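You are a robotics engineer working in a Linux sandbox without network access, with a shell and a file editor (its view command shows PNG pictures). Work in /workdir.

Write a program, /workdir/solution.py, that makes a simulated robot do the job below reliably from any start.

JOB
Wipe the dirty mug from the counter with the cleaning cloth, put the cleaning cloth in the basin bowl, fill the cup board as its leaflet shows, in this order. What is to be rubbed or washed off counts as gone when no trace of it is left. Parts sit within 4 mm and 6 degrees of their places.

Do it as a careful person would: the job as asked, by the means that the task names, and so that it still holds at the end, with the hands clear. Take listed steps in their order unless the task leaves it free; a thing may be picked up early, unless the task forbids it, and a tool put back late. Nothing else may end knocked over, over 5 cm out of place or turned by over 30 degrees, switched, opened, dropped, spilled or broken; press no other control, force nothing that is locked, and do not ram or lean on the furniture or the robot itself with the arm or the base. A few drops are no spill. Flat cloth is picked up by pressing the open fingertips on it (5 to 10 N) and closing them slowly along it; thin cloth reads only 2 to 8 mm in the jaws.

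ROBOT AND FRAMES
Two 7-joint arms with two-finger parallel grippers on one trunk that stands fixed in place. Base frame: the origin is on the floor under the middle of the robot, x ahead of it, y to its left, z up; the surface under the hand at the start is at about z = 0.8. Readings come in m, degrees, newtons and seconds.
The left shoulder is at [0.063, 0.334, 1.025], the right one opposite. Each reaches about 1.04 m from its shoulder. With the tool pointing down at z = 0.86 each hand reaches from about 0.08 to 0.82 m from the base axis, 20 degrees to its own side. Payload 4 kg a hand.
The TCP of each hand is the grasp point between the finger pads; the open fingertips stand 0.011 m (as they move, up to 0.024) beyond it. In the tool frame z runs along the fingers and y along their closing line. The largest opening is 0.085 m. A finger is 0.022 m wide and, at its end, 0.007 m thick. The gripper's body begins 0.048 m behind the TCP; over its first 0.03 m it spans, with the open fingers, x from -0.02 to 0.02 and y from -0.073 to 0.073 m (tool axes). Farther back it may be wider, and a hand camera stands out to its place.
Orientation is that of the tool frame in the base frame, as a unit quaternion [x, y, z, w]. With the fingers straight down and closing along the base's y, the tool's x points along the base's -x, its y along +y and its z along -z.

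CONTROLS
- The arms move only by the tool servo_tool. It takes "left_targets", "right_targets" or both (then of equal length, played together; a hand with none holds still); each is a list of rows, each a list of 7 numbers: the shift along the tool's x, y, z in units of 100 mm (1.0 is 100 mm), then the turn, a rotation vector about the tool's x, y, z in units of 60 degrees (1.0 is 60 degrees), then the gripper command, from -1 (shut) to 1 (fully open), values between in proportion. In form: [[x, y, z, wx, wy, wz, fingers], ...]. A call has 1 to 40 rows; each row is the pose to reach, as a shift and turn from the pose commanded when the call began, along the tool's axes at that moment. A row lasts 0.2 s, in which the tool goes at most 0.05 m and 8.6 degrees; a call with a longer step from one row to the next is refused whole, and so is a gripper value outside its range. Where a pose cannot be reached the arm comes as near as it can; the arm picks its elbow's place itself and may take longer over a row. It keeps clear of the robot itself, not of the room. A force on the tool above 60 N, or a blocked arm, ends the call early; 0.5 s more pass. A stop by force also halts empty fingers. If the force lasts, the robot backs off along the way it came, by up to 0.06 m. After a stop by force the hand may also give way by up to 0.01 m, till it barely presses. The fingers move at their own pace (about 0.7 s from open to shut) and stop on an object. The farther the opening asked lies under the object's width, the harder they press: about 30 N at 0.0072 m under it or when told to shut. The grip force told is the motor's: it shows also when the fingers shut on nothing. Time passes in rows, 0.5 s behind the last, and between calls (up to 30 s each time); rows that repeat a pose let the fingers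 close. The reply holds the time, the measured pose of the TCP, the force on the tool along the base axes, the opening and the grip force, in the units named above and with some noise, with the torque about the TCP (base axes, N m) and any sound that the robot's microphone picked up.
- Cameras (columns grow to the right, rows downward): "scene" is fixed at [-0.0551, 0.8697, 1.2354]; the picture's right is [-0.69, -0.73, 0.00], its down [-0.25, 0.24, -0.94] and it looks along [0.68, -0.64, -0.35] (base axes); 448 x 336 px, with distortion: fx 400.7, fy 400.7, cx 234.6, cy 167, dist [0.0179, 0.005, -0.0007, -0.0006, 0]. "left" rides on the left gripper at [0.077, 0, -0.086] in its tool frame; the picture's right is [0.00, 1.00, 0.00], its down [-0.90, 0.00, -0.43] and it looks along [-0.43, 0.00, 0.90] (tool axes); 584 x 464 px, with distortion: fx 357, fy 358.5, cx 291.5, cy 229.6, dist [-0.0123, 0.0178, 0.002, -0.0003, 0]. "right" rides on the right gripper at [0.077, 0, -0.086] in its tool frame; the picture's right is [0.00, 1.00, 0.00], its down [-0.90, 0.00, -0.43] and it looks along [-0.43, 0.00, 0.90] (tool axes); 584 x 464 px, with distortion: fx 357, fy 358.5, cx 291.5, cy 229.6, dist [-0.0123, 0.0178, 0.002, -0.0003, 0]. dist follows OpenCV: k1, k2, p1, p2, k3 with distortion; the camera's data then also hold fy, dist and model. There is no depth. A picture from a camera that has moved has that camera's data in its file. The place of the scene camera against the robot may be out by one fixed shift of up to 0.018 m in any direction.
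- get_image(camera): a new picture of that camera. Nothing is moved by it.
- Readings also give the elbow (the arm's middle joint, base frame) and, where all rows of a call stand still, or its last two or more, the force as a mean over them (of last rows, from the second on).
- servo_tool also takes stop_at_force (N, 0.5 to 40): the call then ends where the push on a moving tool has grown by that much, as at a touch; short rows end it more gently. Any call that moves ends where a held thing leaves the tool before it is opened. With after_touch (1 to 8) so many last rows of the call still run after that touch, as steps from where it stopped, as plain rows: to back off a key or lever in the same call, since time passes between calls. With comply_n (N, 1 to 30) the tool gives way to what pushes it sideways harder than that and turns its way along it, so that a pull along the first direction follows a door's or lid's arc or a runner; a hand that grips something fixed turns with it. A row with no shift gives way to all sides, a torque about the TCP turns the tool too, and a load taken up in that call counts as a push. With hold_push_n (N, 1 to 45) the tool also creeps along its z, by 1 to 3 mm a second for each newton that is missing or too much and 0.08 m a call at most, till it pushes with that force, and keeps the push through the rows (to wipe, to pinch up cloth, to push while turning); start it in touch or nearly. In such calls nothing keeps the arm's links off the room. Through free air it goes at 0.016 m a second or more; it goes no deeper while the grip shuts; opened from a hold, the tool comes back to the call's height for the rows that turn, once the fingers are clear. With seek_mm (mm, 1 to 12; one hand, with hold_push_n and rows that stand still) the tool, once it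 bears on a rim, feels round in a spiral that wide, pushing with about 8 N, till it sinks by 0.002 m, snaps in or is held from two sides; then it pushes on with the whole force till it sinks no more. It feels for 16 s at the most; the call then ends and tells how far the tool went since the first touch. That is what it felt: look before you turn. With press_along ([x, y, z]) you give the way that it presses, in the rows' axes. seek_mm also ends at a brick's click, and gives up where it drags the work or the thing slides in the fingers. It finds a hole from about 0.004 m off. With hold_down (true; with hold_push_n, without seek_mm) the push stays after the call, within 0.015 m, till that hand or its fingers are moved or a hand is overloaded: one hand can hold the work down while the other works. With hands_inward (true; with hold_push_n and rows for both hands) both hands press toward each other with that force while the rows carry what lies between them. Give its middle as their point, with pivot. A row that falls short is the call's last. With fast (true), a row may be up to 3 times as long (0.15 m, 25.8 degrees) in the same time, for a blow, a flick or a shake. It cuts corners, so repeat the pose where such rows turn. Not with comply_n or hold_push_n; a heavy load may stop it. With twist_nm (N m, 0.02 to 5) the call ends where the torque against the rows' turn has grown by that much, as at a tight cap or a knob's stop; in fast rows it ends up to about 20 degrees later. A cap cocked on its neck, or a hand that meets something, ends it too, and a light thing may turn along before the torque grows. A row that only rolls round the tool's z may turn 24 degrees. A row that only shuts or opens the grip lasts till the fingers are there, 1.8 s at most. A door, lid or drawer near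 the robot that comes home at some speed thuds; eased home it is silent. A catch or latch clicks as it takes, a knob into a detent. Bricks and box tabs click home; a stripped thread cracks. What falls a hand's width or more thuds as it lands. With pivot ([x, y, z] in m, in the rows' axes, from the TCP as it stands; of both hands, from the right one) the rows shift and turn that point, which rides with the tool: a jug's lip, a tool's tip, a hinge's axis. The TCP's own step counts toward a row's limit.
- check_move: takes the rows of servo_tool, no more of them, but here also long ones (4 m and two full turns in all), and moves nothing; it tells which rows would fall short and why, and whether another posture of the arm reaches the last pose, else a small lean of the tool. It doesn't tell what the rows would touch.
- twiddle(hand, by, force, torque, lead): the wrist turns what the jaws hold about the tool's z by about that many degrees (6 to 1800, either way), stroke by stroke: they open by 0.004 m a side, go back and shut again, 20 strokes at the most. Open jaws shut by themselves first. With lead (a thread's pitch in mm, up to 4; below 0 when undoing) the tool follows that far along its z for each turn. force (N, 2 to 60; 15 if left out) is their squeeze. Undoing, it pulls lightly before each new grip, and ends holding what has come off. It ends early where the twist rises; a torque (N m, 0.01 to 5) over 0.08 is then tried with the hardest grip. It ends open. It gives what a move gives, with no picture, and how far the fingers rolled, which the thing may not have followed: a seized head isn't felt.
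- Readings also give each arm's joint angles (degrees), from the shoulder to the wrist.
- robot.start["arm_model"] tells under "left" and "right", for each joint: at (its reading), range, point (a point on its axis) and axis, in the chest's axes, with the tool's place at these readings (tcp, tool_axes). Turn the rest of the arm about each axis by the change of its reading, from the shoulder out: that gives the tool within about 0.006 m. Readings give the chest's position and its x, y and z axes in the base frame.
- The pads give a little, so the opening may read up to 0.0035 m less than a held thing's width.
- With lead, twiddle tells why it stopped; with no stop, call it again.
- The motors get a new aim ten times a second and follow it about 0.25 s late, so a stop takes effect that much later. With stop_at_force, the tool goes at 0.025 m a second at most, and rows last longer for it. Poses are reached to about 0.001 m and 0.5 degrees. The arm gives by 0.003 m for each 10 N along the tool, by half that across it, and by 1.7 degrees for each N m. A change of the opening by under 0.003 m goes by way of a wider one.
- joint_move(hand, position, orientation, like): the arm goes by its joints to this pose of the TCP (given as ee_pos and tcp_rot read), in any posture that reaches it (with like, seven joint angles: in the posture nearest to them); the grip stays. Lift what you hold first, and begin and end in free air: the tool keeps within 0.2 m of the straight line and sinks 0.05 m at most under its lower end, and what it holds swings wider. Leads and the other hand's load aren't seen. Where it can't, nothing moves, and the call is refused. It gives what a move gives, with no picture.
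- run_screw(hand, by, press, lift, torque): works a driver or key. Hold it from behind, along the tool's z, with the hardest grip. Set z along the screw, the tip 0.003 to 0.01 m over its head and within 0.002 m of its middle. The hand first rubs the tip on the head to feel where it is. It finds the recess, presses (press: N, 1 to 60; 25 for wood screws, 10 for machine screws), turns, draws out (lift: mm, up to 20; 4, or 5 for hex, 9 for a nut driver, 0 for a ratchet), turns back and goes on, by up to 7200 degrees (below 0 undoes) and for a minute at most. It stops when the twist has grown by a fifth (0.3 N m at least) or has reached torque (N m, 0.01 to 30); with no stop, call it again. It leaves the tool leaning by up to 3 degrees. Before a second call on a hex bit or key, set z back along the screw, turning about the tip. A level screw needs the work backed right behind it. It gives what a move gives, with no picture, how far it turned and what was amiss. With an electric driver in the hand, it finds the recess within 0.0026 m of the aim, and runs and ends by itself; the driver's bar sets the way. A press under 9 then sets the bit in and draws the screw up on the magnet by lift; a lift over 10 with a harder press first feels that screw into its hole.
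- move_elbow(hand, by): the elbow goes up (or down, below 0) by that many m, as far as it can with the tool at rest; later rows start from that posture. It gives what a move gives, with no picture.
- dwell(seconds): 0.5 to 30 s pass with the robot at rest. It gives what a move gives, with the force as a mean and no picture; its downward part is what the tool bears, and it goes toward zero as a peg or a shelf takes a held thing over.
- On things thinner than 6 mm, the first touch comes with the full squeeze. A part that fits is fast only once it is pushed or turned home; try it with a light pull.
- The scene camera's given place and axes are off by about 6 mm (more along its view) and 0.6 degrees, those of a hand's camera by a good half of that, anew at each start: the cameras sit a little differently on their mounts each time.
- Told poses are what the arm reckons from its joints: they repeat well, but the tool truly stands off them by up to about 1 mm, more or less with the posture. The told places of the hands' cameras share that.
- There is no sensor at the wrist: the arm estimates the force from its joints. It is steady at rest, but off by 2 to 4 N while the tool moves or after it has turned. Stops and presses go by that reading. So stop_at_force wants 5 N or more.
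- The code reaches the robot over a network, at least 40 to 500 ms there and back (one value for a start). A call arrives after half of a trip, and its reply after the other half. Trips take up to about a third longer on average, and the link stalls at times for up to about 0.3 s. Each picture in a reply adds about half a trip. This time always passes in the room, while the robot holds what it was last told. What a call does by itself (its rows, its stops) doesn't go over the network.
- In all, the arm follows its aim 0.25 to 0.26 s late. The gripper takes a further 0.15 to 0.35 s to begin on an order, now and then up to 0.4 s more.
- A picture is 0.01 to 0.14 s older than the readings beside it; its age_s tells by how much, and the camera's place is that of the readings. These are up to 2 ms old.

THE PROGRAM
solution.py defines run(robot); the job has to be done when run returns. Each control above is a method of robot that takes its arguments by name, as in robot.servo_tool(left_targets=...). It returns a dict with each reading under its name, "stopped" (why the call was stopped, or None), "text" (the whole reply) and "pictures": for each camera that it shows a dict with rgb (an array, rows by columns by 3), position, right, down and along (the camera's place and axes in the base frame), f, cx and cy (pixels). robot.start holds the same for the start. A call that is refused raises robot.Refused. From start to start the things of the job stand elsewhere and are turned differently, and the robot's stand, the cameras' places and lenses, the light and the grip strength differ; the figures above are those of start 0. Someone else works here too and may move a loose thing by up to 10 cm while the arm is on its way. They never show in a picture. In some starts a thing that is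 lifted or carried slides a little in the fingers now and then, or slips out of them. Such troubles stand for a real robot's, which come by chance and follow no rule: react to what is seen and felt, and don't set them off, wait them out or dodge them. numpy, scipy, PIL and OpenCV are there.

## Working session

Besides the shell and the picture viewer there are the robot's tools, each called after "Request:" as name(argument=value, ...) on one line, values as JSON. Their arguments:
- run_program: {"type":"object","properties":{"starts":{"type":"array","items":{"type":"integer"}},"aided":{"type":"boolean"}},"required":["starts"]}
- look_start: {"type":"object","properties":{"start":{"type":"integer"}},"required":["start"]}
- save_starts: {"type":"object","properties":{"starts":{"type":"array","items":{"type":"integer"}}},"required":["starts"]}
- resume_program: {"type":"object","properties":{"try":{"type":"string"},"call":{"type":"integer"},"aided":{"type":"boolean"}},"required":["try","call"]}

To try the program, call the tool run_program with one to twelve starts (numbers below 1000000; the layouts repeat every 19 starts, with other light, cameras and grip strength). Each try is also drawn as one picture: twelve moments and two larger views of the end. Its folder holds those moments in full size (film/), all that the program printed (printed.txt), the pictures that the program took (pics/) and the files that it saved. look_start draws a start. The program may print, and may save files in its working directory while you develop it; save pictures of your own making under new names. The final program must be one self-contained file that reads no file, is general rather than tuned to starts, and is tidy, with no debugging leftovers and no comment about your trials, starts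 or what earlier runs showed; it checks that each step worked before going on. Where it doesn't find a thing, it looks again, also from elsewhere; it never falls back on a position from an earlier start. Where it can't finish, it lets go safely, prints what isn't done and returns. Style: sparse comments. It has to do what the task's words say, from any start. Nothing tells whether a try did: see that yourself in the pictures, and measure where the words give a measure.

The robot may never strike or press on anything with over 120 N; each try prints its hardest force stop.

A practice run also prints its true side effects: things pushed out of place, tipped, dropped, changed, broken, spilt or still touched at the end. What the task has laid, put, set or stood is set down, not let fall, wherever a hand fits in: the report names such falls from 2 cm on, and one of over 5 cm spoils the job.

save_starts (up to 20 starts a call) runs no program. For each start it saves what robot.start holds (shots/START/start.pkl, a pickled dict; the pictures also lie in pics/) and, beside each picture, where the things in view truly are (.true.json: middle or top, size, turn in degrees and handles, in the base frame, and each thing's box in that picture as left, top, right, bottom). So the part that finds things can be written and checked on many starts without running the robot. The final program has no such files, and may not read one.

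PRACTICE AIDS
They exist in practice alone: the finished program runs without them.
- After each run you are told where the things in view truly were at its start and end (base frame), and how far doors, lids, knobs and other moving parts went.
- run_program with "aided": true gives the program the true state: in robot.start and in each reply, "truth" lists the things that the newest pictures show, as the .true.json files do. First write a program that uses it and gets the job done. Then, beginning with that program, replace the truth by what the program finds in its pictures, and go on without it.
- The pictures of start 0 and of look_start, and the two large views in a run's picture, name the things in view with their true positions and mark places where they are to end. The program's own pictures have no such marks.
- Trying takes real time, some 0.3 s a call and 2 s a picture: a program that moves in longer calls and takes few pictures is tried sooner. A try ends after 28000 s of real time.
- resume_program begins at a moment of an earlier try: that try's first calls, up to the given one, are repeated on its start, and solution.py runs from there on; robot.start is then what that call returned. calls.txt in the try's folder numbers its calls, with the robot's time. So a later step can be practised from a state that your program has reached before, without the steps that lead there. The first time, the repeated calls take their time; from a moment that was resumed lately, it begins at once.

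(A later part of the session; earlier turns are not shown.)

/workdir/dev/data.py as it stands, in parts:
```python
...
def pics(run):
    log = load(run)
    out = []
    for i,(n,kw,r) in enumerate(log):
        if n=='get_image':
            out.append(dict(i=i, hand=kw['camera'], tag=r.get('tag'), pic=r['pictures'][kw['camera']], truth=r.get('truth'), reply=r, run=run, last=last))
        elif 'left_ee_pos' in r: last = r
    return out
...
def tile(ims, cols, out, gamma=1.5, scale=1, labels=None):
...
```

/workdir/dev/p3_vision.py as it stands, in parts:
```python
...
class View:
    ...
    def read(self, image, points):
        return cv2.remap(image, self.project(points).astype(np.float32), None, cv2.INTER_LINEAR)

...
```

```bash
cd /workdir; grep -n "" runs/013_start7/printed.txt | sed -n '/stains \[1.0, 0.166/,$p' | cut -c1-230 | head -120
```

```text
120:DBG stains [1.0, 0.16616082]
121:#77 t206.8 l [0.4515, -0.1279, 0.9512] F [-0.2, -1.9, -1.9] gap 0.0851 0.0 q [26, 44, -53, 80, 52, 65, -64] travel  
122:#78 pic left wipe_once/hold_handle/locate
123:DBG locate grey mug [ 0.4954 -0.1464  0.8   ] 0.4690881752967834 0.17
124:DBG   neighbour cream mug 0.0006358083128574253 0.347075560092926
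125:DBG   neighbour smoked glass 0.005239835303325481 0.3123201215267181
126:DBG   neighbour clear glass 0.005656854249492385 0.11165913283824921
127:DBG wiping cost 2.2685114239377917
128:#79 t211.6 l [0.565, -0.0679, 0.9142] F [0.2, 0.0, -2.0] gap 0.0399 0.0 q [11, 67, -53, 40, 17, 87, -89] travel  
129:#80 t214.8 l [0.5451, -0.09, 0.8613] F [0.4, -0.1, 0.8] gap 0.0399 0.2 q [11, 69, -53, 48, 19, 78, -91] hold_handle  
130:#81 t216.2 l [0.5453, -0.0899, 0.8617] F [0.3, -0.3, 0.9] gap 0.0129 37.6 q [11, 69, -53, 48, 19, 78, -91] hold_handle  
131:#82 t219.3 r [0.4953, -0.1467, 1.1199] F [0.0, -1.2, -1.7] gap 0.0065 25.0 q [28, 22, 8, 65, -3, 93, -99] carry_cloth  
132:#83 t221.3 r [0.4955, -0.1464, 0.922] F [0.3, -0.4, 1.0] gap 0.0065 25.0 q [28, 29, 8, 92, -5, 59, -98] carry_cloth  
133:#84 t224.5 r [0.4955, -0.1469, 0.8623] F [1.1, -1.2, 2.2] gap 0.0065 24.7 q [27, 34, 8, 97, -6, 50, -97] carry_cloth  
134:#85 t234.3 r [0.4953, -0.1464, 0.8617] F [-0.5, -1.5, -2.5] gap 0.0065 24.0 q [46, 37, 36, 98, -26, 54, -118] carry_cloth  
135:#86 t244.0 r [0.4964, -0.1469, 0.8623] F [1.2, -2.9, -0.6] gap 0.0057 23.0 q [8, 36, -22, 96, 17, 51, -78] carry_cloth  
136:#87 t245.5 r [0.4957, -0.1461, 0.862] F [-0.9, -0.2, -0.7] gap 0.0057 22.5 q [27, 34, 6, 97, -5, 50, -98] carry_cloth  
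137:#88 t248.1 r [0.4955, -0.1471, 1.1199] F [-1.9, 0.4, -2.4] gap 0.0057 22.6 q [28, 22, 8, 66, -4, 93, -99] carry_cloth  
138:#89 t250.5 r [0.5435, -0.5223, 1.1207] F [0.8, 0.3, -1.7] gap 0.0057 23.1 q [-36, 19, -20, 73, 7, 74, -4] carry_cloth  
139:#90 t251.8 l [0.5452, -0.09, 0.8618] F [-1.1, -0.9, 1.2] gap 0.0403 0.2 q [11, 69, -53, 48, 19, 78, -91] wipe_once  
140:#91 t253.2 l [0.5648, -0.0677, 0.9141] F [-0.4, -1.0, 0.9] gap 0.0403 0.1 q [11, 67, -53, 41, 17, 86, -89] wipe_once  
141:#92 t256.6 l [0.4528, -0.1284, 0.952] F [-0.4, -0.4, 0.4] gap 0.0851 0.1 q [26, 44, -52, 79, 52, 64, -64] travel  
142:#93 pic left wipe_once/locate
143:DBG locate grey mug [ 0.4952 -0.1462  0.8   ] 0.5168898785114289 0.17
144:DBG   neighbour cream mug 0.003907085521867828 0.3400615537166595
145:DBG   neighbour smoked glass 0.004262356837494506 0.31509301900863645
146:DBG   neighbour clear glass 0.005656854249492385 0.1378267639875412
147:DBG stains [1.0, 0.16616082, 0.15815096]
148:#94 t263.0 l [0.4504, 0.5804, 1.1199] F [-0.2, -1.1, 0.3] gap 0.0851 0.0 q [-82, 21, -67, 82, 20, 74, -4] travel  
149:#95 t267.5 r [0.8826, -0.037, 1.1202] F [-3.3, 0.8, -5.5] gap 0.0053 38.1 q [26, 48, -6, 47, 50, 37, -55] carry_cloth  
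150:#96 t270.7 r [0.8835, -0.0365, 0.8795] F [-1.6, 0.9, 0.3] gap 0.0053 37.7 q [23, 64, -9, 47, 47, 34, -55] carry_cloth  
151:#97 t272.5 r [0.8827, -0.0373, 0.8776] F [-2.2, 0.9, -2.2] gap 0.06 0.1 q [23, 64, -9, 47, 46, 35, -54] stow_cloth  
152:#98 t275.3 r [0.8831, -0.0367, 1.1192] F [-4.7, -0.6, -4.6] gap 0.06 0.0 q [25, 49, -7, 46, 50, 38, -54] stow_cloth  
153:#99 t277.6 r [0.8286, -0.0559, 1.0287] F [-1.8, -0.4, -3.1] gap 0.0851 0.1 q [11, 55, -31, 36, 31, 61, -10] travel  
154:#100 pic right stow_cloth/see_cloth
155:DBG cloth [ 0.7743 -0.1163  0.843 ] 0.5668601
156:#101 t279.8 r [0.7292, -0.1299, 1.0377] F [-0.2, -0.5, 0.1] gap 0.0851 0.2 q [5, 47, -33, 46, 27, 75, -12] travel  
157:#102 pic right stow_cloth/see_cloth
158:DBG cloth [ 0.7536 -0.166   0.843 ] 0.5978469
159:Trouble: the cleaning cloth doesn't lie in the bowl
160:#103 t280.9 r [0.7292, -0.1299, 1.0373] F [-0.2, -0.6, 0.0] gap 0.0851 0.1 q [5, 47, -33, 45, 27, 75, -12] back_off  
161:#104 t281.9 r [0.7177, -0.1334, 1.0762] F [-1.6, -2.3, -1.3] gap 0.0851 0.0 q [5, 45, -34, 42, 26, 80, -11] back_off  
162:#105 t282.7 r [0.718, -0.1332, 1.0754] F [-1.7, -2.3, -0.9] gap 0.0851 0.1 q [5, 45, -33, 42, 26, 80, -11] back_off  
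163:#106 t286.5 r [0.4503, -0.5794, 1.1196] F [-1.8, -0.5, -1.9] gap 0.0851 0.1 q [-56, 12, -26, 83, 2, 72, 11] back_off  
164:#107 t288.9 r [0.4499, -0.5804, 1.1192] F [-2.1, 0.1, -2.1] gap 0.0851 0.0 q [-43, 10, -9, 84, -2, 72, 15] back_off  
165:#108 t289.7 l [0.4505, 0.5801, 1.12] F [-1.0, -1.0, -0.1] gap 0.0851 0.0 q [-82, 21, -67, 82, 20, 74, -4] back_off  
166:#109 t290.7 l [0.44, 0.5762, 1.1589] F [-0.6, -0.5, -0.4] gap 0.0851 0.1 q [-84, 18, -68, 77, 18, 80, -2] back_off  
167:#110 t291.6 l [0.4403, 0.5761, 1.1586] F [-0.8, -1.0, -0.3] gap 0.0851 0.0 q [-83, 18, -68, 77, 18, 80, -2] back_off  
168:#111 t292.4 l [0.4511, 0.5795, 1.1195] F [-1.0, -1.0, 0.1] gap 0.0851 0.1 q [-81, 20, -66, 82, 19, 74, -3] back_off  
169:#112 t295.8 l [0.4498, 0.5801, 1.1195] F [-0.6, -0.5, 0.7] gap 0.0851 0.1 q [-44, 10, -10, 84, -2, 71, 14] back_off  
170:#113 t299.6 r [0.7081, -0.1769, 1.0375] F [-0.1, 0.5, -3.2] gap 0.0851 0.1 q [4, 39, -21, 57, 16, 68, -9] travel  
171:#114 pic right stow_cloth/see_cloth
172:DBG cloth [ 0.746  -0.1598  0.843 ] 0.49768865
173:#115 t301.2 r [0.7007, -0.1715, 1.0378] F [-0.6, 1.3, -2.9] gap 0.0851 0.1 q [4, 38, -21, 58, 16, 68, -9] travel  
174:#116 pic right stow_cloth/fetch_cloth/see_cloth
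175:DBG cloth [ 0.7495 -0.1621  0.843 ] 0.49824226
176:#117 t303.3 r [0.7494, -0.1624, 0.9303] F [-0.8, 0.1, -1.5] gap 0.0851 0.0 q [10, 48, -13, 60, 19, 55, -26] travel  
177:#118 pic right stow_cloth/fetch_cloth
178:DBG cloth close [ 0.7429 -0.1682  0.843 ] 0.57068485
179:#119 t307.0 r [0.7541, -0.1628, 0.8803] F [0.3, -0.7, 0.1] gap 0.0851 0.2 q [10, 51, -12, 63, 19, 49, -27] pinch_cloth STOP stopped in row 14 (right hand): the force on the tool changed by as much as was asked; the commanded p
180:#120 t312.1 r [0.7553, -0.1837, 0.8857] F [-10.8, -26.0, 7.7] gap 0.0232 28.5 q [8, 49, -12, 65, 18, 47, -28] pinch_cloth  
181:#121 t313.5 r [0.7562, -0.1844, 0.886] F [-6.6, -21.3, 8.4] gap 0.0213 31.9 q [8, 49, -12, 66, 18, 46, -28] pinch_cloth  
182:#122 t315.0 r [0.7564, -0.1852, 0.8887] F [-5.4, -5.3, -2.5] gap 0.0186 21.9 q [9, 48, -9, 67, 17, 44, -30] carry_cloth STOP stopped in row 5 (right hand): the arm was blocked (hand on something outside); the commanded pose is
183:Trouble: the right hand stopped short with the cleaning cloth
184:#123 t316.0 r [0.7563, -0.1853, 0.889] F [42.3, 4.4, -25.4] gap 0.0182 32.8 q [9, 48, -10, 66, 16, 46, -29] back_off  ['stops so far: 1']
185:#124 t317.3 r [0.7575, -0.1857, 0.8905] F [0.0, -4.0, -1.2] gap 0.0171 28.1 q [8, 51, -11, 60, 14, 52, -28] back_off STOP stopped in row 4 (right hand): the arm was blocked (hand on something outside); the commanded pose is no
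186:#125 t318.6 r [0.7566, -0.1869, 0.8928] F [4.2, 0.9, -0.9] gap 0.0141 30.3 q [7, 48, -11, 68, 13, 43, -29] back_off STOP stopped in row 4 (right hand): the force on the tool passed its limit at 70 N (the readings are from afte
187:#126 t319.9 r [0.7571, -0.1876, 0.894] F [5.6, 2.1, -1.8] gap 0.0137 37.7 q [6, 48, -11, 68, 11, 43, -28] back_off STOP stopped (right hand): the force on the tool passed its limit at 71 N (the readings are from after the stop
188:#127 t320.7 l [0.4506, 0.5796, 1.12] F [0.0, -1.1, 0.4] gap 0.0851 0.1 q [-44, 10, -10, 84, -2, 72, 14] back_off  ['stops so far: 4, the hardest at 71 N']
189:#128 t321.7 l [0.4401, 0.5759, 1.1589] F [-1.7, -0.4, -1.4] gap 0.0851 0.1 q [-44, 9, -10, 79, -2, 78, 14] back_off  ['stops so far: 4, the hardest at 71 N']
190:#129 t322.6 l [0.4405, 0.5759, 1.1585] F [-1.3, -1.5, 0.0] gap 0.0851 0.1 q [-44, 9, -10, 78, -2, 78, 14] back_off  ['stops so far: 4, the hardest at 71 N']
191:#130 t323.4 l [0.4509, 0.579, 1.12] F [-1.7, -1.0, 0.4] gap 0.0851 0.0 q [-43, 10, -10, 84, -2, 72, 14] back_off  ['stops so far: 4, the hardest at 71 N']
192:#131 t324.3 l [0.45, 0.5801, 1.1198] F [-1.6, -0.2, 0.4] gap 0.0851 0.2 q [-43, 10, -10, 84, -2, 72, 14] back_off  ['stops so far: 4, the hardest at 71 N']
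193:#132 t325.7 l [0.4501, 0.58, 1.1197] F [-1.7, 0.0, 0.4] gap 0.0851 0.0 q [-43, 10, -10, 84, -2, 72, 14] travel  ['stops so far: 4, the hardest at 71 N']
194:#133 t327.3 r [0.7586, -0.1878, 0.8955] F [5.4, -0.2, -2.2] gap 0.0133 37.4 q [6, 52, -11, 56, 8, 57, -26] carry_cloth STOP stopped in row 5 (right hand): the arm was blocked (hand on something outside); the commanded pose is 
195:Trouble: the right hand stopped short with the cleaning cloth
196:#134 t329.0 r [0.7585, -0.1878, 0.8955] F [7.3, -0.1, -2.5] gap 0.0129 38.1 q [6, 52, -10, 56, 8, 57, -26] back_off STOP stopped in row 3 (right hand): the arm was blocked (hand on something outside); the commanded pose is now
197:#135 t330.5 r [0.7583, -0.1879, 0.8968] F [2.9, -1.2, -2.3] gap 0.0122 34.8 q [6, 58, -10, 42, 4, 71, -26] back_off STOP stopped in row 4 (right hand): the arm was blocked (hand on something outside); the commanded pose is now
198:#136 t331.9 r [0.7548, -0.1901, 0.8981] F [-2.1, 2.9, -1.5] gap 0.011 33.3 q [3, 50, -11, 62, 2, 50, -25] back_off STOP stopped in row 4 (right hand): the force on the tool passed its limit at 68 N (the readings are from after
199:#137 t333.2 r [0.7536, -0.1904, 0.8992] F [3.6, 3.0, 0.1] gap 0.011 36.4 q [2, 49, -11, 63, 0, 49, -24] back_off STOP stopped (right hand): the force on the tool passed its limit at 75 N (the readings are from after the stop);
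200:#138 t334.0 l [0.4496, 0.5805, 1.1192] F [-0.3, -1.2, -1.2] gap 0.0851 0.1 q [-43, 10, -10, 84, -2, 71, 14] back_off  ['stops so far: 9, the hardest at 75 N']
201:#139 t335.1 l [0.4393, 0.5767, 1.1579] F [-0.2, -1.3, -1.9] gap 0.0851 0.1 q [-44, 8, -9, 79, -2, 78, 15] back_off  ['stops so far: 9, the hardest at 75 N']
202:#140 t335.9 l [0.4397, 0.5766, 1.1576] F [-0.4, -1.1, -1.0] gap 0.0851 0.0 q [-44, 9, -9, 79, -2, 78, 15] back_off  ['stops so far: 9, the hardest at 75 N']
203:#141 t336.7 l [0.4496, 0.5802, 1.1196] F [-0.4, -1.1, 0.0] gap 0.0851 0.1 q [-43, 10, -9, 84, -2, 72, 14] back_off  ['stops so far: 9, the hardest at 75 N']
204:#142 t337.6 l [0.4499, 0.5794, 1.1201] F [-0.6, -1.2, -0.6] gap 0.0851 0.0 q [-43, 10, -9, 84, -2, 72, 14] back_off  ['stops so far: 9, the hardest at 75 N']
205:#143 t339.0 l [0.4498, 0.5796, 1.1199] F [-0.6, -1.4, -0.4] gap 0.0851 0.1 q [-43, 10, -9, 84, -2, 72, 14] travel  ['stops so far: 9, the hardest at 75 N']
206:#144 t340.5 r [0.7562, -0.1905, 0.8993] F [5.0, 0.1, -3.2] gap 0.011 37.5 q [3, 54, -10, 50, -1, 64, -24] carry_cloth STOP stopped in row 5 (right hand): the arm was blocked (hand on something outside); the commanded pose is n
207:Trouble: the right hand stopped short with the cleaning cloth
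208:#145 t342.0 r [0.7562, -0.1906, 0.8993] F [5.4, 1.1, -2.8] gap 0.011 37.5 q [3, 54, -10, 50, -2, 64, -24] back_off STOP stopped in row 2 (right hand): the arm was blocked (hand on something outside); the commanded pose is now 
209:#146 t343.5 r [0.7584, -0.1906, 0.9013] F [6.5, -0.1, -2.5] gap 0.0106 38.4 q [5, 62, -9, 32, -2, 81, -23] back_off STOP stopped in row 4 (right hand): the arm was blocked (hand on something outside); the commanded pose is now
210:#147 t344.7 r [0.7554, -0.1917, 0.9025] F [4.7, 3.3, -3.9] gap 0.0106 37.5 q [3, 53, -10, 52, -3, 62, -22] back_off STOP stopped in row 4 (right hand): the force on the tool passed its limit at 69 N (the readings are from afte
211:#148 t346.0 r [0.7546, -0.1915, 0.9036] F [8.3, 4.0, -2.2] gap 0.0103 31.1 q [2, 53, -10, 53, -4, 62, -21] back_off STOP stopped (right hand): the force on the tool passed its limit at 71 N (the readings are from after the sto
212:#149 t347.3 l [0.4499, 0.5802, 1.1199] F [-1.1, -0.9, 1.1] gap 0.0851 0.0 q [-43, 10, -9, 84, -2, 72, 14] back_off  ['stops so far: 14, the hardest at 75 N']
213:#150 t348.4 l [0.4399, 0.5762, 1.158] F [-0.7, -1.0, -1.1] gap 0.0851 0.0 q [-43, 8, -9, 79, -2, 78, 15] back_off  ['stops so far: 14, the hardest at 75 N']
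214:#151 t349.2 l [0.4399, 0.5762, 1.1581] F [-0.7, -0.4, -1.1] gap 0.0851 0.0 q [-43, 9, -9, 79, -2, 78, 15] back_off  ['stops so far: 14, the hardest at 75 N']
215:#152 t350.0 l [0.45, 0.5793, 1.1201] F [-0.9, -0.6, 1.6] gap 0.0851 0.1 q [-42, 10, -9, 84, -2, 72, 14] back_off  ['stops so far: 14, the hardest at 75 N']
216:#153 t350.8 l [0.4496, 0.5795, 1.12] F [-0.7, -0.4, 1.3] gap 0.0851 0.0 q [-42, 10, -9, 84, -2, 72, 14] back_off  ['stops so far: 14, the hardest at 75 N']
217:Giving up, as the right hand stopped short with the cleaning cloth. Not done: put the cleaning cloth in the basin bowl; fill the cup board; take the hands clear.
218:#154 t352.3 l [0.4496, 0.5796, 1.12] F [-0.9, -0.4, 1.4] gap 0.0851 0.0 q [-42, 10, -9, 84, -2, 72, 14] travel  ['stops so far: 14, the hardest at 75 N']
219:#155 t353.7 r [0.7565, -0.1917, 0.9043] F [3.1, 1.0, -3.7] gap 0.0103 35.1 q [3, 59, -9, 38, -5, 76, -22] carry_cloth STOP stopped in row 4 (right hand): the arm was blocked (hand on something outside); the commanded pose is n
220:Trouble: the right hand stopped short with the cleaning cloth
221:#156 t355.5 r [0.7566, -0.1917, 0.9043] F [5.6, 1.4, -3.0] gap 0.0103 34.6 q [3, 59, -8, 38, -5, 76, -22] back_off STOP stopped in row 3 (right hand): the arm was blocked (hand on something outside); the commanded pose is now 
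222:#157 t357.1 r [0.7585, -0.1918, 0.9052] F [6.2, 2.3, -4.0] gap 0.0103 34.3 q [5, 69, -8, 16, -5, 94, -23] back_off STOP stopped in row 3 (right hand): the arm was blocked (hand on something outside); the commanded pose is now 
223:#158 t358.6 r [0.7555, -0.1922, 0.907] F [2.2, 0.1, -2.7] gap 0.0099 37.9 q [3, 56, -8, 44, -5, 71, -21] back_off STOP stopped in row 4 (right hand): the arm was blocked (hand on something outside); the commanded pose is now t
224:#159 t359.9 r [0.7545, -0.1923, 0.908] F [6.1, 3.7, 0.5] gap 0.0099 37.4 q [3, 56, -8, 45, -6, 70, -20] back_off STOP stopped (right hand): the force on the tool passed its limit at 65 N (the readings are from after the stop);
225:#160 t360.7 l [0.45, 0.5797, 1.12] F [-1.1, -1.3, -0.6] gap 0.0851 0.0 q [-42, 10, -8, 84, -2, 72, 14] back_off  ['stops so far: 19, the hardest at 75 N']
226:#161 t361.7 l [0.4404, 0.5761, 1.1583] F [-0.9, -0.1, -0.8] gap 0.0851 0.0 q [-42, 8, -8, 79, -2, 78, 15] back_off  ['stops so far: 19, the hardest at 75 N']
227:#162 t362.5 l [0.4407, 0.576, 1.1581] F [-1.3, -0.6, -0.4] gap 0.0851 0.1 q [-42, 9, -8, 79, -2, 78, 15] back_off  ['stops so far: 19, the hardest at 75 N']
228:#163 t363.3 l [0.4499, 0.579, 1.1202] F [-1.3, -0.3, -0.2] gap 0.0851 0.0 q [-42, 10, -8, 84, -2, 72, 14] back_off  ['stops so far: 19, the hardest at 75 N']
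229:#164 t364.2 l [0.4496, 0.5797, 1.1193] F [-0.1, -0.5, -0.6] gap 0.0851 0.0 q [-42, 10, -8, 84, -2, 71, 15] back_off  ['stops so far: 19, the hardest at 75 N']
230:#165 t365.6 l [0.4496, 0.5796, 1.1194] F [-0.3, -0.7, -0.8] gap 0.0851 0.1 q [-42, 10, -8, 84, -2, 71, 15] travel  ['stops so far: 19, the hardest at 75 N']
231:#166 t367.1 r [0.7567, -0.1922, 0.9081] F [3.0, 0.4, -3.7] gap 0.0099 37.2 q [4, 64, -7, 26, -6, 86, -22] carry_cloth STOP stopped in row 4 (right hand): the arm was blocked (hand on something outside); the commanded pose is n
232:Trouble: the right hand stopped short with the cleaning cloth
233:#167 t368.6 r [0.7572, -0.1922, 0.9083] F [5.3, 0.9, -0.8] gap 0.0099 37.4 q [4, 67, -7, 20, -7, 91, -22] back_off STOP stopped in row 2 (right hand): the arm was blocked (hand on something outside); the commanded pose is now 
234:#168 t371.2 r [0.758, -0.192, 0.9078] F [5.7, 0.7, -7.2] gap 0.0099 37.5 q [6, 75, -6, 1, -7, 104, -24] back_off STOP stopped in row 3 (right hand): the arm was blocked (hand on something outside); the commanded pose is now th
235:#169 t373.2 r [0.7549, -0.1928, 0.9096] F [-3.1, -0.2, -6.0] gap 0.0099 38.1 q [4, 59, -7, 38, -7, 77, -21] back_off STOP stopped in row 3 (right hand): the force on the tool passed its limit at 62 N (the readings are from aft
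236:#170 t374.5 r [0.7549, -0.1929, 0.9108] F [1.7, 4.7, -3.7] gap 0.0099 37.7 q [3, 59, -7, 38, -8, 77, -19] back_off STOP stopped (right hand): the force on the tool passed its limit at 62 N (the readings are from after the stop
237:#171 t375.3 l [0.4508, 0.5791, 1.1194] F [0.2, -1.2, -1.1] gap 0.0851 0.0 q [-42, 10, -8, 84, -2, 71, 14] back_off  ['stops so far: 24, the hardest at 75 N']
238:#172 t376.3 l [0.4401, 0.5757, 1.1577] F [-0.5, -0.9, -1.0] gap 0.0851 0.1 q [-42, 8, -8, 79, -3, 78, 15] back_off  ['stops so far: 24, the hardest at 75 N']
239:#173 t377.2 l [0.4408, 0.5759, 1.1578] F [-1.8, -1.0, -0.5] gap 0.0851 0.1 q [-42, 9, -8, 79, -3, 78, 15] back_off  ['stops so far: 24, the hardest at 75 N']
```

```bash
cd /workdir; cat dev/lib.py; cat dev/logger.py; cat dev/audit.py; ls runs/013_start7 runs/013_start7/pics | head -60
```

```text
import sys; sys.path.insert(0,'/workdir/dev')
from data import *
for _f in ('p1_motion','p2_plan','p3_vision'): exec(open(f'/workdir/dev/{_f}.py').read())
np.set_printoptions(precision=4, suppress=True, linewidth=200)
class _R:
    def __init__(s, r): s.r = r
    def get_image(s, camera): return s.r
def view(p, mount=None):
    h = Hand.__new__(Hand); h.robot=_R(p['reply']); h.reply=p['last']; h.name=p['hand']; h.side=1 if h.name=='left' else -1
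    h.shoulder=np.array([0.063,0.334*h.side,1.025]); h.mount=np.zeros(6) if mount is None else mount
    v = take_view(h); v.hand = h; return v
def conv(t):
    k = {'steel coaster': COASTER, 'clear glass': CLEAR_GLASS, 'smoked glass': SMOKED_GLASS}.get(t['name'])
    if t['name'] == 'mug': k = GREY_MUG if t['size'][1] < 0.091 else CREAM_MUG
    if k is None: return None
    c = np.array(t['centre'])-UP*k.height/2
    if k.handle: c -= 0.019*heading(t['yaw'])
    th = Thing(k, c, t['yaw']); th.tilt = t['tilt']
    return th
def things(p): return [c for c in map(conv, p['truth']) if c]
def named(p, name):
    for t in p['truth']:
        if t['name']==name: return t


def dbg(x):
    print('DBG', x); return x
_run = run
def run(robot):
    import pickle, time, traceback
    np.set_printoptions(precision=4, suppress=True, linewidth=200, legacy='1.25')
    log = [0]; out = open('log.pkl', 'wb'); pickle.dump(('start', {}, robot.start), out)
    class Spy:
        start, Refused = robot.start, robot.Refused
        def __getattr__(self, name):
            def call(**kw):
                r = getattr(robot, name)(**kw)
                r['tag'] = '/'.join(f.name for f in traceback.extract_stack()[:-1] if f.name in Job.__dict__ and f.name not in ('persist', 'view_from', 'look', 'fill_board', 'wipe_mug'))
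                log.append(0); pickle.dump((name, kw, r), out); out.flush()
                if name == 'get_image':
                    print(f"#{len(log)-1} pic {kw['camera']} {r['tag']}"); return r
                for h in ('left', 'right'):
                    if h+'_targets' in kw or kw.get('hand') == h:
                        extra = [x[:200] for x in r['text'].split('\n') if not x.startswith(('t:', 'left_', 'right_', 'chest', 'left joints', 'right joints'))]
                        print(f"#{len(log)-1} t{r['t']:.1f}", h[0], r[h+'_ee_pos'], 'F', r[h+'_wrist_force'], 'gap', r[h+'_finger_gap'], r[h+'_grip_force'], 'q', [round(x) for x in r[h+'_joint angles']], r['tag'].split('/')[-1], 'STOP '+str(r['stopped']) if r['stopped'] else '', extra or '')
                return r
            return call
    t0 = time.time()
    try:
        _run(Spy())
    except Exception:
        print(traceback.format_exc())
    finally:
        import resource; print('peak MB', resource.getrusage(resource.RUSAGE_SELF).ru_maxrss//1024, 'cpu', round(time.process_time()))
        print('wall', round(time.time()-t0), ' '*2500+'.')
"""per carry: estimate error before, tilt while held, offset and tilt after"""
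exec(open('/workdir/dev/lib.py').read())
import re
def audit(run, only=None):
    P = {p['i']: p for p in pics(run)}; last=None; out=[]
    for line in open(f'/workdir/runs/{run}/printed.txt'):
        m = re.match(r'#(\d+) pic', line)
        if m: last = P[int(m[1])]
        m = re.match(r'DBG locate (\D+) \[(.*?)\] (\S+) (\S+)', line)
        if m:
            est = np.array(m[2].split(), float); T = [t for t in things(last) if t.kind.name == m[1]]
            if not T: print('   none in view', m[1], m[3]); continue
            t = min(T, key=lambda t: apart(t.at, est)); loc = (t, est, float(m[3]), last)
        m = re.match(r'DBG carry (\D+) (left|right) (\S+) \[(.*?)\] \[(.*?)\]', line)
        if m: take, put = np.array(m[4].split(), float), np.array(m[5].split(), float); cur = f"{m[1]:12} {m[2][0]} yaw {take[3]:4.0f}>{put[3]:4.0f} t{take[4]:2.0f} c{take[5]:4.1f} esterr {np.round((loc[1]-loc[0].at)[:2]*1000,1)} tilt0 {loc[0].tilt}"; out.append(cur)
        if line.startswith('DBG   held'):
            T=[t for t in things(last) if t.kind is loc[0].kind]
            if T: t=min(T,key=lambda t: apart(t.at, last['last']['left_ee_pos'])); out[-1] += f" heldtilt {t.tilt} ev {float(line.split()[-1]):.0f}"
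        m = re.match(r'DBG RESULT (\D+) \[(.*?)\] (\S+)', line)
        if m:
            t = loc[0]; b = named(loc[3], 'cup board'); B = Board(np.array([*b['centre'][:2], BOARD_TOP]), b['yaw'])
            off = min(((t.at-B.point(r))[:2] for r in RECESSES), key=length)
            s = f" | #{loc[3]['i']} seen {np.array(m[2].split(), float)[:2].round(1)} true {np.round(off*1000,1)} z {t.at[2]:.4f} tilt {t.tilt}"
            if out and '|' not in out[-1]: out[-1] += s
            else: out.append(f"{m[1]:12} recheck"+s)
    print('==', run); print('\n'.join(o for o in out if not only or only in o))
if __name__ == '__main__':
    for r in sys.argv[2:]: audit(r, sys.argv[1] if sys.argv[1] != '-' else None)
runs/013_start7:
calls.txt
film
film.png
log.pkl
pics
printed.txt
solution.py

runs/013_start7/pics:
000_left.json
000_left.png
000_right.json
000_right.png
000_scene.json
000_scene.png
006_right.json
006_right.png
009_right.json
009_right.png
011_right.json
011_right.png
013_right.json
013_right.png
016_right.json
016_right.png
018_right.json
018_right.png
022_left.json
022_left.png
025_left.json
025_left.png
027_left.json
027_left.png
030_left.json
030_left.png
033_left.json
033_left.png
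035_left.json
035_left.png
038_left.json
038_left.png
040_left.json
040_left.png
043_left.json
043_left.png
045_left.json
045_left.png
048_left.json
048_left.png
052_right.json
052_right.png
055_right.json
055_right.png
069_left.json
069_left.png
076_right.json
076_right.png
078_right.json
078_right.png
```

```bash
cd /workdir; cat dev/data.py; grep -h -A1 "stow_cloth/see_cloth" runs/01[23]_start*/printed.txt | grep DBG; cat > /tmp/a.py <<'E'
exec(open('/workdir/dev/lib.py').read())
import glob
ims=[]
for r in sorted(glob.glob('/workdir/runs/013_start*')):
    r=r.split('/')[-1]
    for p in pics(r):
        if p['tag']=='stow_cloth/see_cloth':
            print(r,p['i'],[ (t['name'],t['centre'],t['size']) for t in p['truth'] if 'cloth' in t['name'] or 'bowl' in t['name']])
            ims.append(p['reply']['pictures']['right']['rgb']); break
ims=[cv2.resize(i,None,fx=.7,fy=.7) for i in ims]
cv2.imwrite('/tmp/t.png',np.vstack([np.hstack(ims[i:i+4]) for i in (0,4,8)])[...,::-1])
E
python3 /tmp/a.py
```

```text
import pickle, glob, numpy as np, sys
sys.path.insert(0,'/workdir/dev')
def load(run):
    f = open(run if run[0] == '/' else f'/workdir/runs/{run}/log.pkl','rb'); log = []
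    while f.peek(1): log.append(pickle.load(f))
    return log[0] if isinstance(log[0], list) else log
def pics(run):
    log = load(run)
    out = []
    for i,(n,kw,r) in enumerate(log):
        if n=='get_image':
            out.append(dict(i=i, hand=kw['camera'], tag=r.get('tag'), pic=r['pictures'][kw['camera']], truth=r.get('truth'), reply=r, run=run, last=last))
        elif 'left_ee_pos' in r: last = r
    return out
R9 = [f'009_start{s}' for s in (1,3,4,9,13,14,6,7)]
def tile(ims, cols, out, gamma=1.5, scale=1, labels=None):
    import cv2
    ims = [np.dstack([m]*3) if m.ndim==2 else m for m in ims]
    ims = [(255*(np.clip(m,0,255)/255)**(1/gamma)).astype('uint8') for m in ims]
    if scale!=1: ims=[cv2.resize(m,None,fx=scale,fy=scale,interpolation=cv2.INTER_AREA if scale<1 else cv2.INTER_CUBIC) for m in ims]
    h=max(m.shape[0] for m in ims); w=max(m.shape[1] for m in ims)
    W=np.zeros((h*((len(ims)+cols-1)//cols), w*min(cols,len(ims)),3),'uint8')
    for k,m in enumerate(ims):
        m=np.ascontiguousarray(m)
        if labels: cv2.putText(m,str(labels[k]),(3,12),cv2.FONT_HERSHEY_SIMPLEX,0.4,(0,255,255),1)
        W[k//cols*h:k//cols*h+m.shape[0], k%cols*w:k%cols*w+m.shape[1]]=m
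    cv2.imwrite(out,W[...,::-1])
R10 = [f'010_start{s}' for s in (19,21,24,27,29,30,31,34,16,36,37,33)]
DBG cloth [ 0.814  -0.0816  0.843 ] 0.5730057
DBG cloth [ 0.8512 -0.0342  0.843 ] 0.52381253
DBG cloth [ 0.8398 -0.0775  0.843 ] 0.53299373
DBG cloth [ 0.8404 -0.1215  0.843 ] 0.44336972
DBG cloth [ 0.8398 -0.122   0.843 ] 0.45145768
DBG cloth [ 0.8962 -0.1809  0.843 ] 0.53522426
DBG cloth [ 0.8037 -0.0746  0.843 ] 0.66399026
DBG cloth [ 0.9352 -0.097   0.843 ] 0.5414051
DBG cloth [ 0.8834 -0.05    0.843 ] 0.6502033
DBG cloth [ 0.8383 -0.0767  0.843 ] 0.44506425
DBG cloth [ 0.9027 -0.0828  0.843 ] 0.4699616
DBG cloth [ 0.848  -0.1779  0.843 ] 0.51700705
DBG cloth [ 0.7488 -0.0259  0.843 ] 0.56673694
DBG cloth [ 0.7425 -0.0747  0.843 ] 0.572976
DBG cloth [ 0.9112 -0.1835  0.843 ] 0.5607329
DBG cloth [ 0.9055 -0.1865  0.843 ] 0.520516
DBG cloth [ 0.7743 -0.1163  0.843 ] 0.5668601
DBG cloth [ 0.7536 -0.166   0.843 ] 0.5978469
DBG cloth [ 0.746  -0.1598  0.843 ] 0.49768865
DBG cloth [ 0.8988 -0.1858  0.843 ] 0.51192224Traceback (most recent call last):
  File "/tmp/a.py", line 8, in <module>
    print(r,p['i'],[ (t['name'],t['centre'],t['size']) for t in p['truth'] if 'cloth' in t['name'] or 'bowl' in t['name']])
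                                            ~^^^^^^^^
KeyError: 'size'
```

```bash
cd /workdir; cat > /tmp/a.py <<'E'
exec(open('/workdir/dev/lib.py').read())
import glob
ims=[];L=[];keep=[]
for r in sorted(glob.glob('/workdir/runs/01[23]_start*')):
    r=r.split('/')[-1]
    try: P=pics(r)
    except Exception as e: print(r,e); continue
    for p in P:
        if p['tag']=='stow_cloth/see_cloth':
            print(r,p['i'],[ {k:v for k,v in t.items() if k not in('box',)} for t in p['truth'] if 'cloth' in t['name'] or 'bowl' in t['name']])
            ims.append(p['pic']['rgb']); L.append(r); keep.append(p); break
pickle.dump(keep,open('/tmp/stow.pkl','wb'))
tile(ims[-12:],4,'/tmp/t.png',scale=.75,labels=L[-12:])
E
python3 /tmp/a.py
```

```text
012_start0 129 [{'name': 'cleaning cloth', 'centre': [0.846, -0.1, 0.846], 'corners': [[0.938, -0.09, 0.835], [0.834, -0.014, 0.837], [0.764, -0.1, 0.835], [0.848, -0.164, 0.847]], 'top_z': 0.884, 'own_corners': [[0.822, -0.097, 0.832], [0.864, -0.129, 0.884], [0.918, -0.101, 0.832], [0.833, -0.086, 0.83]], 'lies_open': 0.32}, {'name': 'basin bowl', 'top': [0.845, 0.0, 0.828], 'size': [0.36, 0.15], 'yaw': -90.0}]
012_start11 113 [{'name': 'cleaning cloth', 'centre': [0.855, -0.042, 0.846], 'corners': [[0.931, -0.024, 0.842], [0.807, 0.018, 0.838], [0.781, -0.082, 0.838], [0.914, -0.091, 0.849]], 'top_z': 0.878, 'own_corners': [[0.799, -0.061, 0.831], [0.901, -0.037, 0.83], [0.899, -0.026, 0.856], [0.825, 0.014, 0.831]], 'lies_open': 0.25}, {'name': 'basin bowl', 'top': [0.845, 0.05, 0.828], 'size': [0.36, 0.15], 'yaw': -90.0}]
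012_start14 97 [{'name': 'cleaning cloth', 'centre': [0.846, -0.099, 0.849], 'corners': [[0.923, -0.098, 0.842], [0.882, -0.036, 0.847], [0.772, -0.047, 0.837], [0.821, -0.174, 0.838]], 'top_z': 0.891, 'own_corners': [[0.807, -0.099, 0.831], [0.857, -0.075, 0.83], [0.892, -0.093, 0.832], [0.837, -0.046, 0.83]], 'lies_open': 0.25}, {'name': 'basin bowl', 'top': [0.845, 0.0, 0.828], 'size': [0.36, 0.15], 'yaw': -90.0}]
012_start3 [Errno 2] No such file or directory: '/workdir/runs/012_start3/log.pkl'
012_start5 96 [{'name': 'cleaning cloth', 'centre': [0.837, -0.121, 0.848], 'corners': [[0.928, -0.162, 0.832], [0.903, -0.08, 0.844], [0.764, -0.085, 0.836], [0.783, -0.194, 0.845]], 'top_z': 0.881, 'own_corners': [[0.831, -0.153, 0.832], [0.846, -0.112, 0.831], [0.889, -0.134, 0.831], [0.787, -0.08, 0.831]], 'lies_open': 0.27}, {'name': 'basin bowl', 'top': [0.845, -0.05, 0.828], 'size': [0.36, 0.15], 'yaw': -90.0}]
012_start9 201 [{'name': 'cleaning cloth', 'centre': [0.897, -0.186, 0.847], 'corners': [[0.964, -0.249, 0.835], [0.891, -0.103, 0.835], [0.816, -0.158, 0.832], [0.853, -0.268, 0.838]], 'top_z': 0.882, 'own_corners': [[0.848, -0.241, 0.831], [0.933, -0.151, 0.831], [0.948, -0.239, 0.831], [0.896, -0.149, 0.834]], 'lies_open': 0.32}, {'name': 'basin bowl', 'top': [0.895, -0.1, 0.828], 'size': [0.36, 0.15], 'yaw': -90.0}]
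013_start0 99 [{'name': 'cleaning cloth', 'centre': [0.838, -0.086, 0.847], 'corners': [[0.912, -0.088, 0.85], [0.885, -0.029, 0.851], [0.746, -0.081, 0.843], [0.824, -0.169, 0.836]], 'top_z': 0.888, 'own_corners': [[0.862, -0.078, 0.831], [0.89, -0.122, 0.888], [0.844, -0.06, 0.832], [0.791, -0.051, 0.831]], 'lies_open': 0.29}, {'name': 'basin bowl', 'top': [0.845, 0.0, 0.828], 'size': [0.36, 0.15], 'yaw': -90.0}]
013_start1 99 [{'name': 'cleaning cloth', 'centre': [0.956, -0.092, 0.848], 'corners': [[1.042, -0.044, 0.832], [0.913, -0.043, 0.831], [0.874, -0.089, 0.831], [0.951, -0.188, 0.84]], 'top_z': 0.896, 'own_corners': [[0.998, -0.083, 0.831], [0.95, -0.109, 0.871], [1.042, -0.044, 0.832], [0.937, -0.073, 0.837]], 'lies_open': 0.28}, {'name': 'basin bowl', 'top': [0.945, 0.0, 0.828], 'size': [0.36, 0.15], 'yaw': -90.0}]
013_start13 100 [{'name': 'cleaning cloth', 'centre': [0.903, -0.054, 0.846], 'corners': [[0.978, -0.035, 0.839], [0.836, 0.014, 0.834], [0.831, -0.098, 0.843], [0.983, -0.108, 0.848]], 'top_z': 0.881, 'own_corners': [[0.867, -0.104, 0.832], [0.89, -0.115, 0.833], [1.009, -0.085, 0.835], [0.867, -0.012, 0.831]], 'lies_open': 0.34}, {'name': 'basin bowl', 'top': [0.895, 0.05, 0.828], 'size': [0.36, 0.15], 'yaw': -90.0}]
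013_start14 102 [{'name': 'cleaning cloth', 'centre': [0.841, -0.092, 0.846], 'corners': [[0.938, -0.104, 0.837], [0.903, -0.034, 0.839], [0.78, -0.035, 0.835], [0.794, -0.175, 0.839]], 'top_z': 0.882, 'own_corners': [[0.854, -0.114, 0.832], [0.893, -0.119, 0.875], [0.897, -0.084, 0.83], [0.8, -0.048, 0.832]], 'lies_open': 0.3}, {'name': 'basin bowl', 'top': [0.845, 0.0, 0.828], 'size': [0.36, 0.15], 'yaw': -90.0}]
013_start16 103 [{'name': 'cleaning cloth', 'centre': [0.893, -0.083, 0.848], 'corners': [[0.997, -0.106, 0.833], [0.852, -0.008, 0.834], [0.816, -0.103, 0.84], [0.932, -0.164, 0.838]], 'top_z': 0.89, 'own_corners': [[0.903, -0.115, 0.831], [0.932, -0.164, 0.838], [0.997, -0.106, 0.833], [0.869, -0.031, 0.831]], 'lies_open': 0.27}, {'name': 'basin bowl', 'top': [0.895, 0.0, 0.828], 'size': [0.36, 0.15], 'yaw': -90.0}]
013_start21 241 [{'name': 'cleaning cloth', 'centre': [0.844, -0.195, 0.845], 'corners': [[0.956, -0.179, 0.834], [0.89, -0.135, 0.832], [0.776, -0.144, 0.835], [0.819, -0.283, 0.84]], 'top_z': 0.882, 'own_corners': [[0.865, -0.213, 0.83], [0.892, -0.203, 0.874], [0.956, -0.179, 0.834], [0.808, -0.149, 0.831]], 'lies_open': 0.32}, {'name': 'basin bowl', 'top': [0.845, -0.1, 0.828], 'size': [0.36, 0.15], 'yaw': -90.0}]
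013_start3 178 [{'name': 'cleaning cloth', 'centre': [0.785, -0.03, 0.849], 'corners': [[0.868, -0.053, 0.837], [0.835, 0.023, 0.848], [0.735, 0.025, 0.833], [0.743, -0.093, 0.836]], 'top_z': 0.889, 'own_corners': [[0.765, -0.082, 0.831], [0.809, -0.033, 0.831], [0.807, -0.005, 0.831], [0.74, 0.034, 0.835]], 'lies_open': 0.26}, {'name': 'basin bowl', 'top': [0.795, 0.05, 0.828], 'size': [0.36, 0.15], 'yaw': -90.0}]
013_start37 104 [{'name': 'cleaning cloth', 'centre': [0.781, -0.079, 0.847], 'corners': [[0.856, -0.063, 0.845], [0.727, -0.032, 0.84], [0.697, -0.125, 0.845], [0.781, -0.161, 0.833]], 'top_z': 0.879, 'own_corners': [[0.762, -0.12, 0.831], [0.781, -0.161, 0.833], [0.798, -0.078, 0.84], [0.78, -0.07, 0.831]], 'lies_open': 0.29}, {'name': 'basin bowl', 'top': [0.795, 0.0, 0.828], 'size': [0.36, 0.15], 'yaw': -90.0}]
013_start4 97 [{'name': 'cleaning cloth', 'centre': [0.92, -0.186, 0.848], 'corners': [[0.98, -0.245, 0.832], [0.967, -0.144, 0.85], [0.842, -0.139, 0.847], [0.857, -0.239, 0.833]], 'top_z': 0.886, 'own_corners': [[0.882, -0.227, 0.833], [0.924, -0.286, 0.831], [0.906, -0.136, 0.831], [0.867, -0.185, 0.831]], 'lies_open': 0.3}, {'name': 'basin bowl', 'top': [0.895, -0.1, 0.828], 'size': [0.36, 0.15], 'yaw': -90.0}]
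013_start6 96 [{'name': 'cleaning cloth', 'centre': [0.898, -0.204, 0.85], 'corners': [[1.0, -0.212, 0.841], [0.937, -0.133, 0.831], [0.813, -0.204, 0.838], [0.886, -0.256, 0.867]], 'top_z': 0.89, 'own_corners': [[0.833, -0.245, 0.831], [0.94, -0.216, 0.89], [0.947, -0.204, 0.831], [0.85, -0.197, 0.842]], 'lies_open': 0.29}, {'name': 'basin bowl', 'top': [0.895, -0.1, 0.828], 'size': [0.36, 0.15], 'yaw': -90.0}]
013_start7 100 [{'name': 'cleaning cloth', 'centre': [0.902, -0.018, 0.849], 'corners': [[0.991, -0.036, 0.832], [0.88, 0.042, 0.842], [0.812, -0.01, 0.836], [0.899, -0.084, 0.845]], 'top_z': 0.884, 'own_corners': [[0.892, -0.034, 0.83], [0.916, -0.049, 0.882], [0.923, -0.058, 0.86], [0.867, 0.023, 0.83]], 'lies_open': 0.23}, {'name': 'basin bowl', 'top': [0.895, 0.05, 0.828], 'size': [0.36, 0.15], 'yaw': -90.0}]
013_start9 212 [{'name': 'cleaning cloth', 'centre': [0.9, -0.202, 0.847], 'corners': [[1.004, -0.18, 0.834], [0.943, -0.144, 0.832], [0.822, -0.172, 0.835], [0.869, -0.278, 0.841]], 'top_z': 0.887, 'own_corners': [[0.918, -0.213, 0.831], [0.942, -0.238, 0.884], [1.004, -0.18, 0.834], [0.866, -0.132, 0.831]], 'lies_open': 0.3}, {'name': 'basin bowl', 'top': [0.895, -0.1, 0.828], 'size': [0.36, 0.15], 'yaw': -90.0}]
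```

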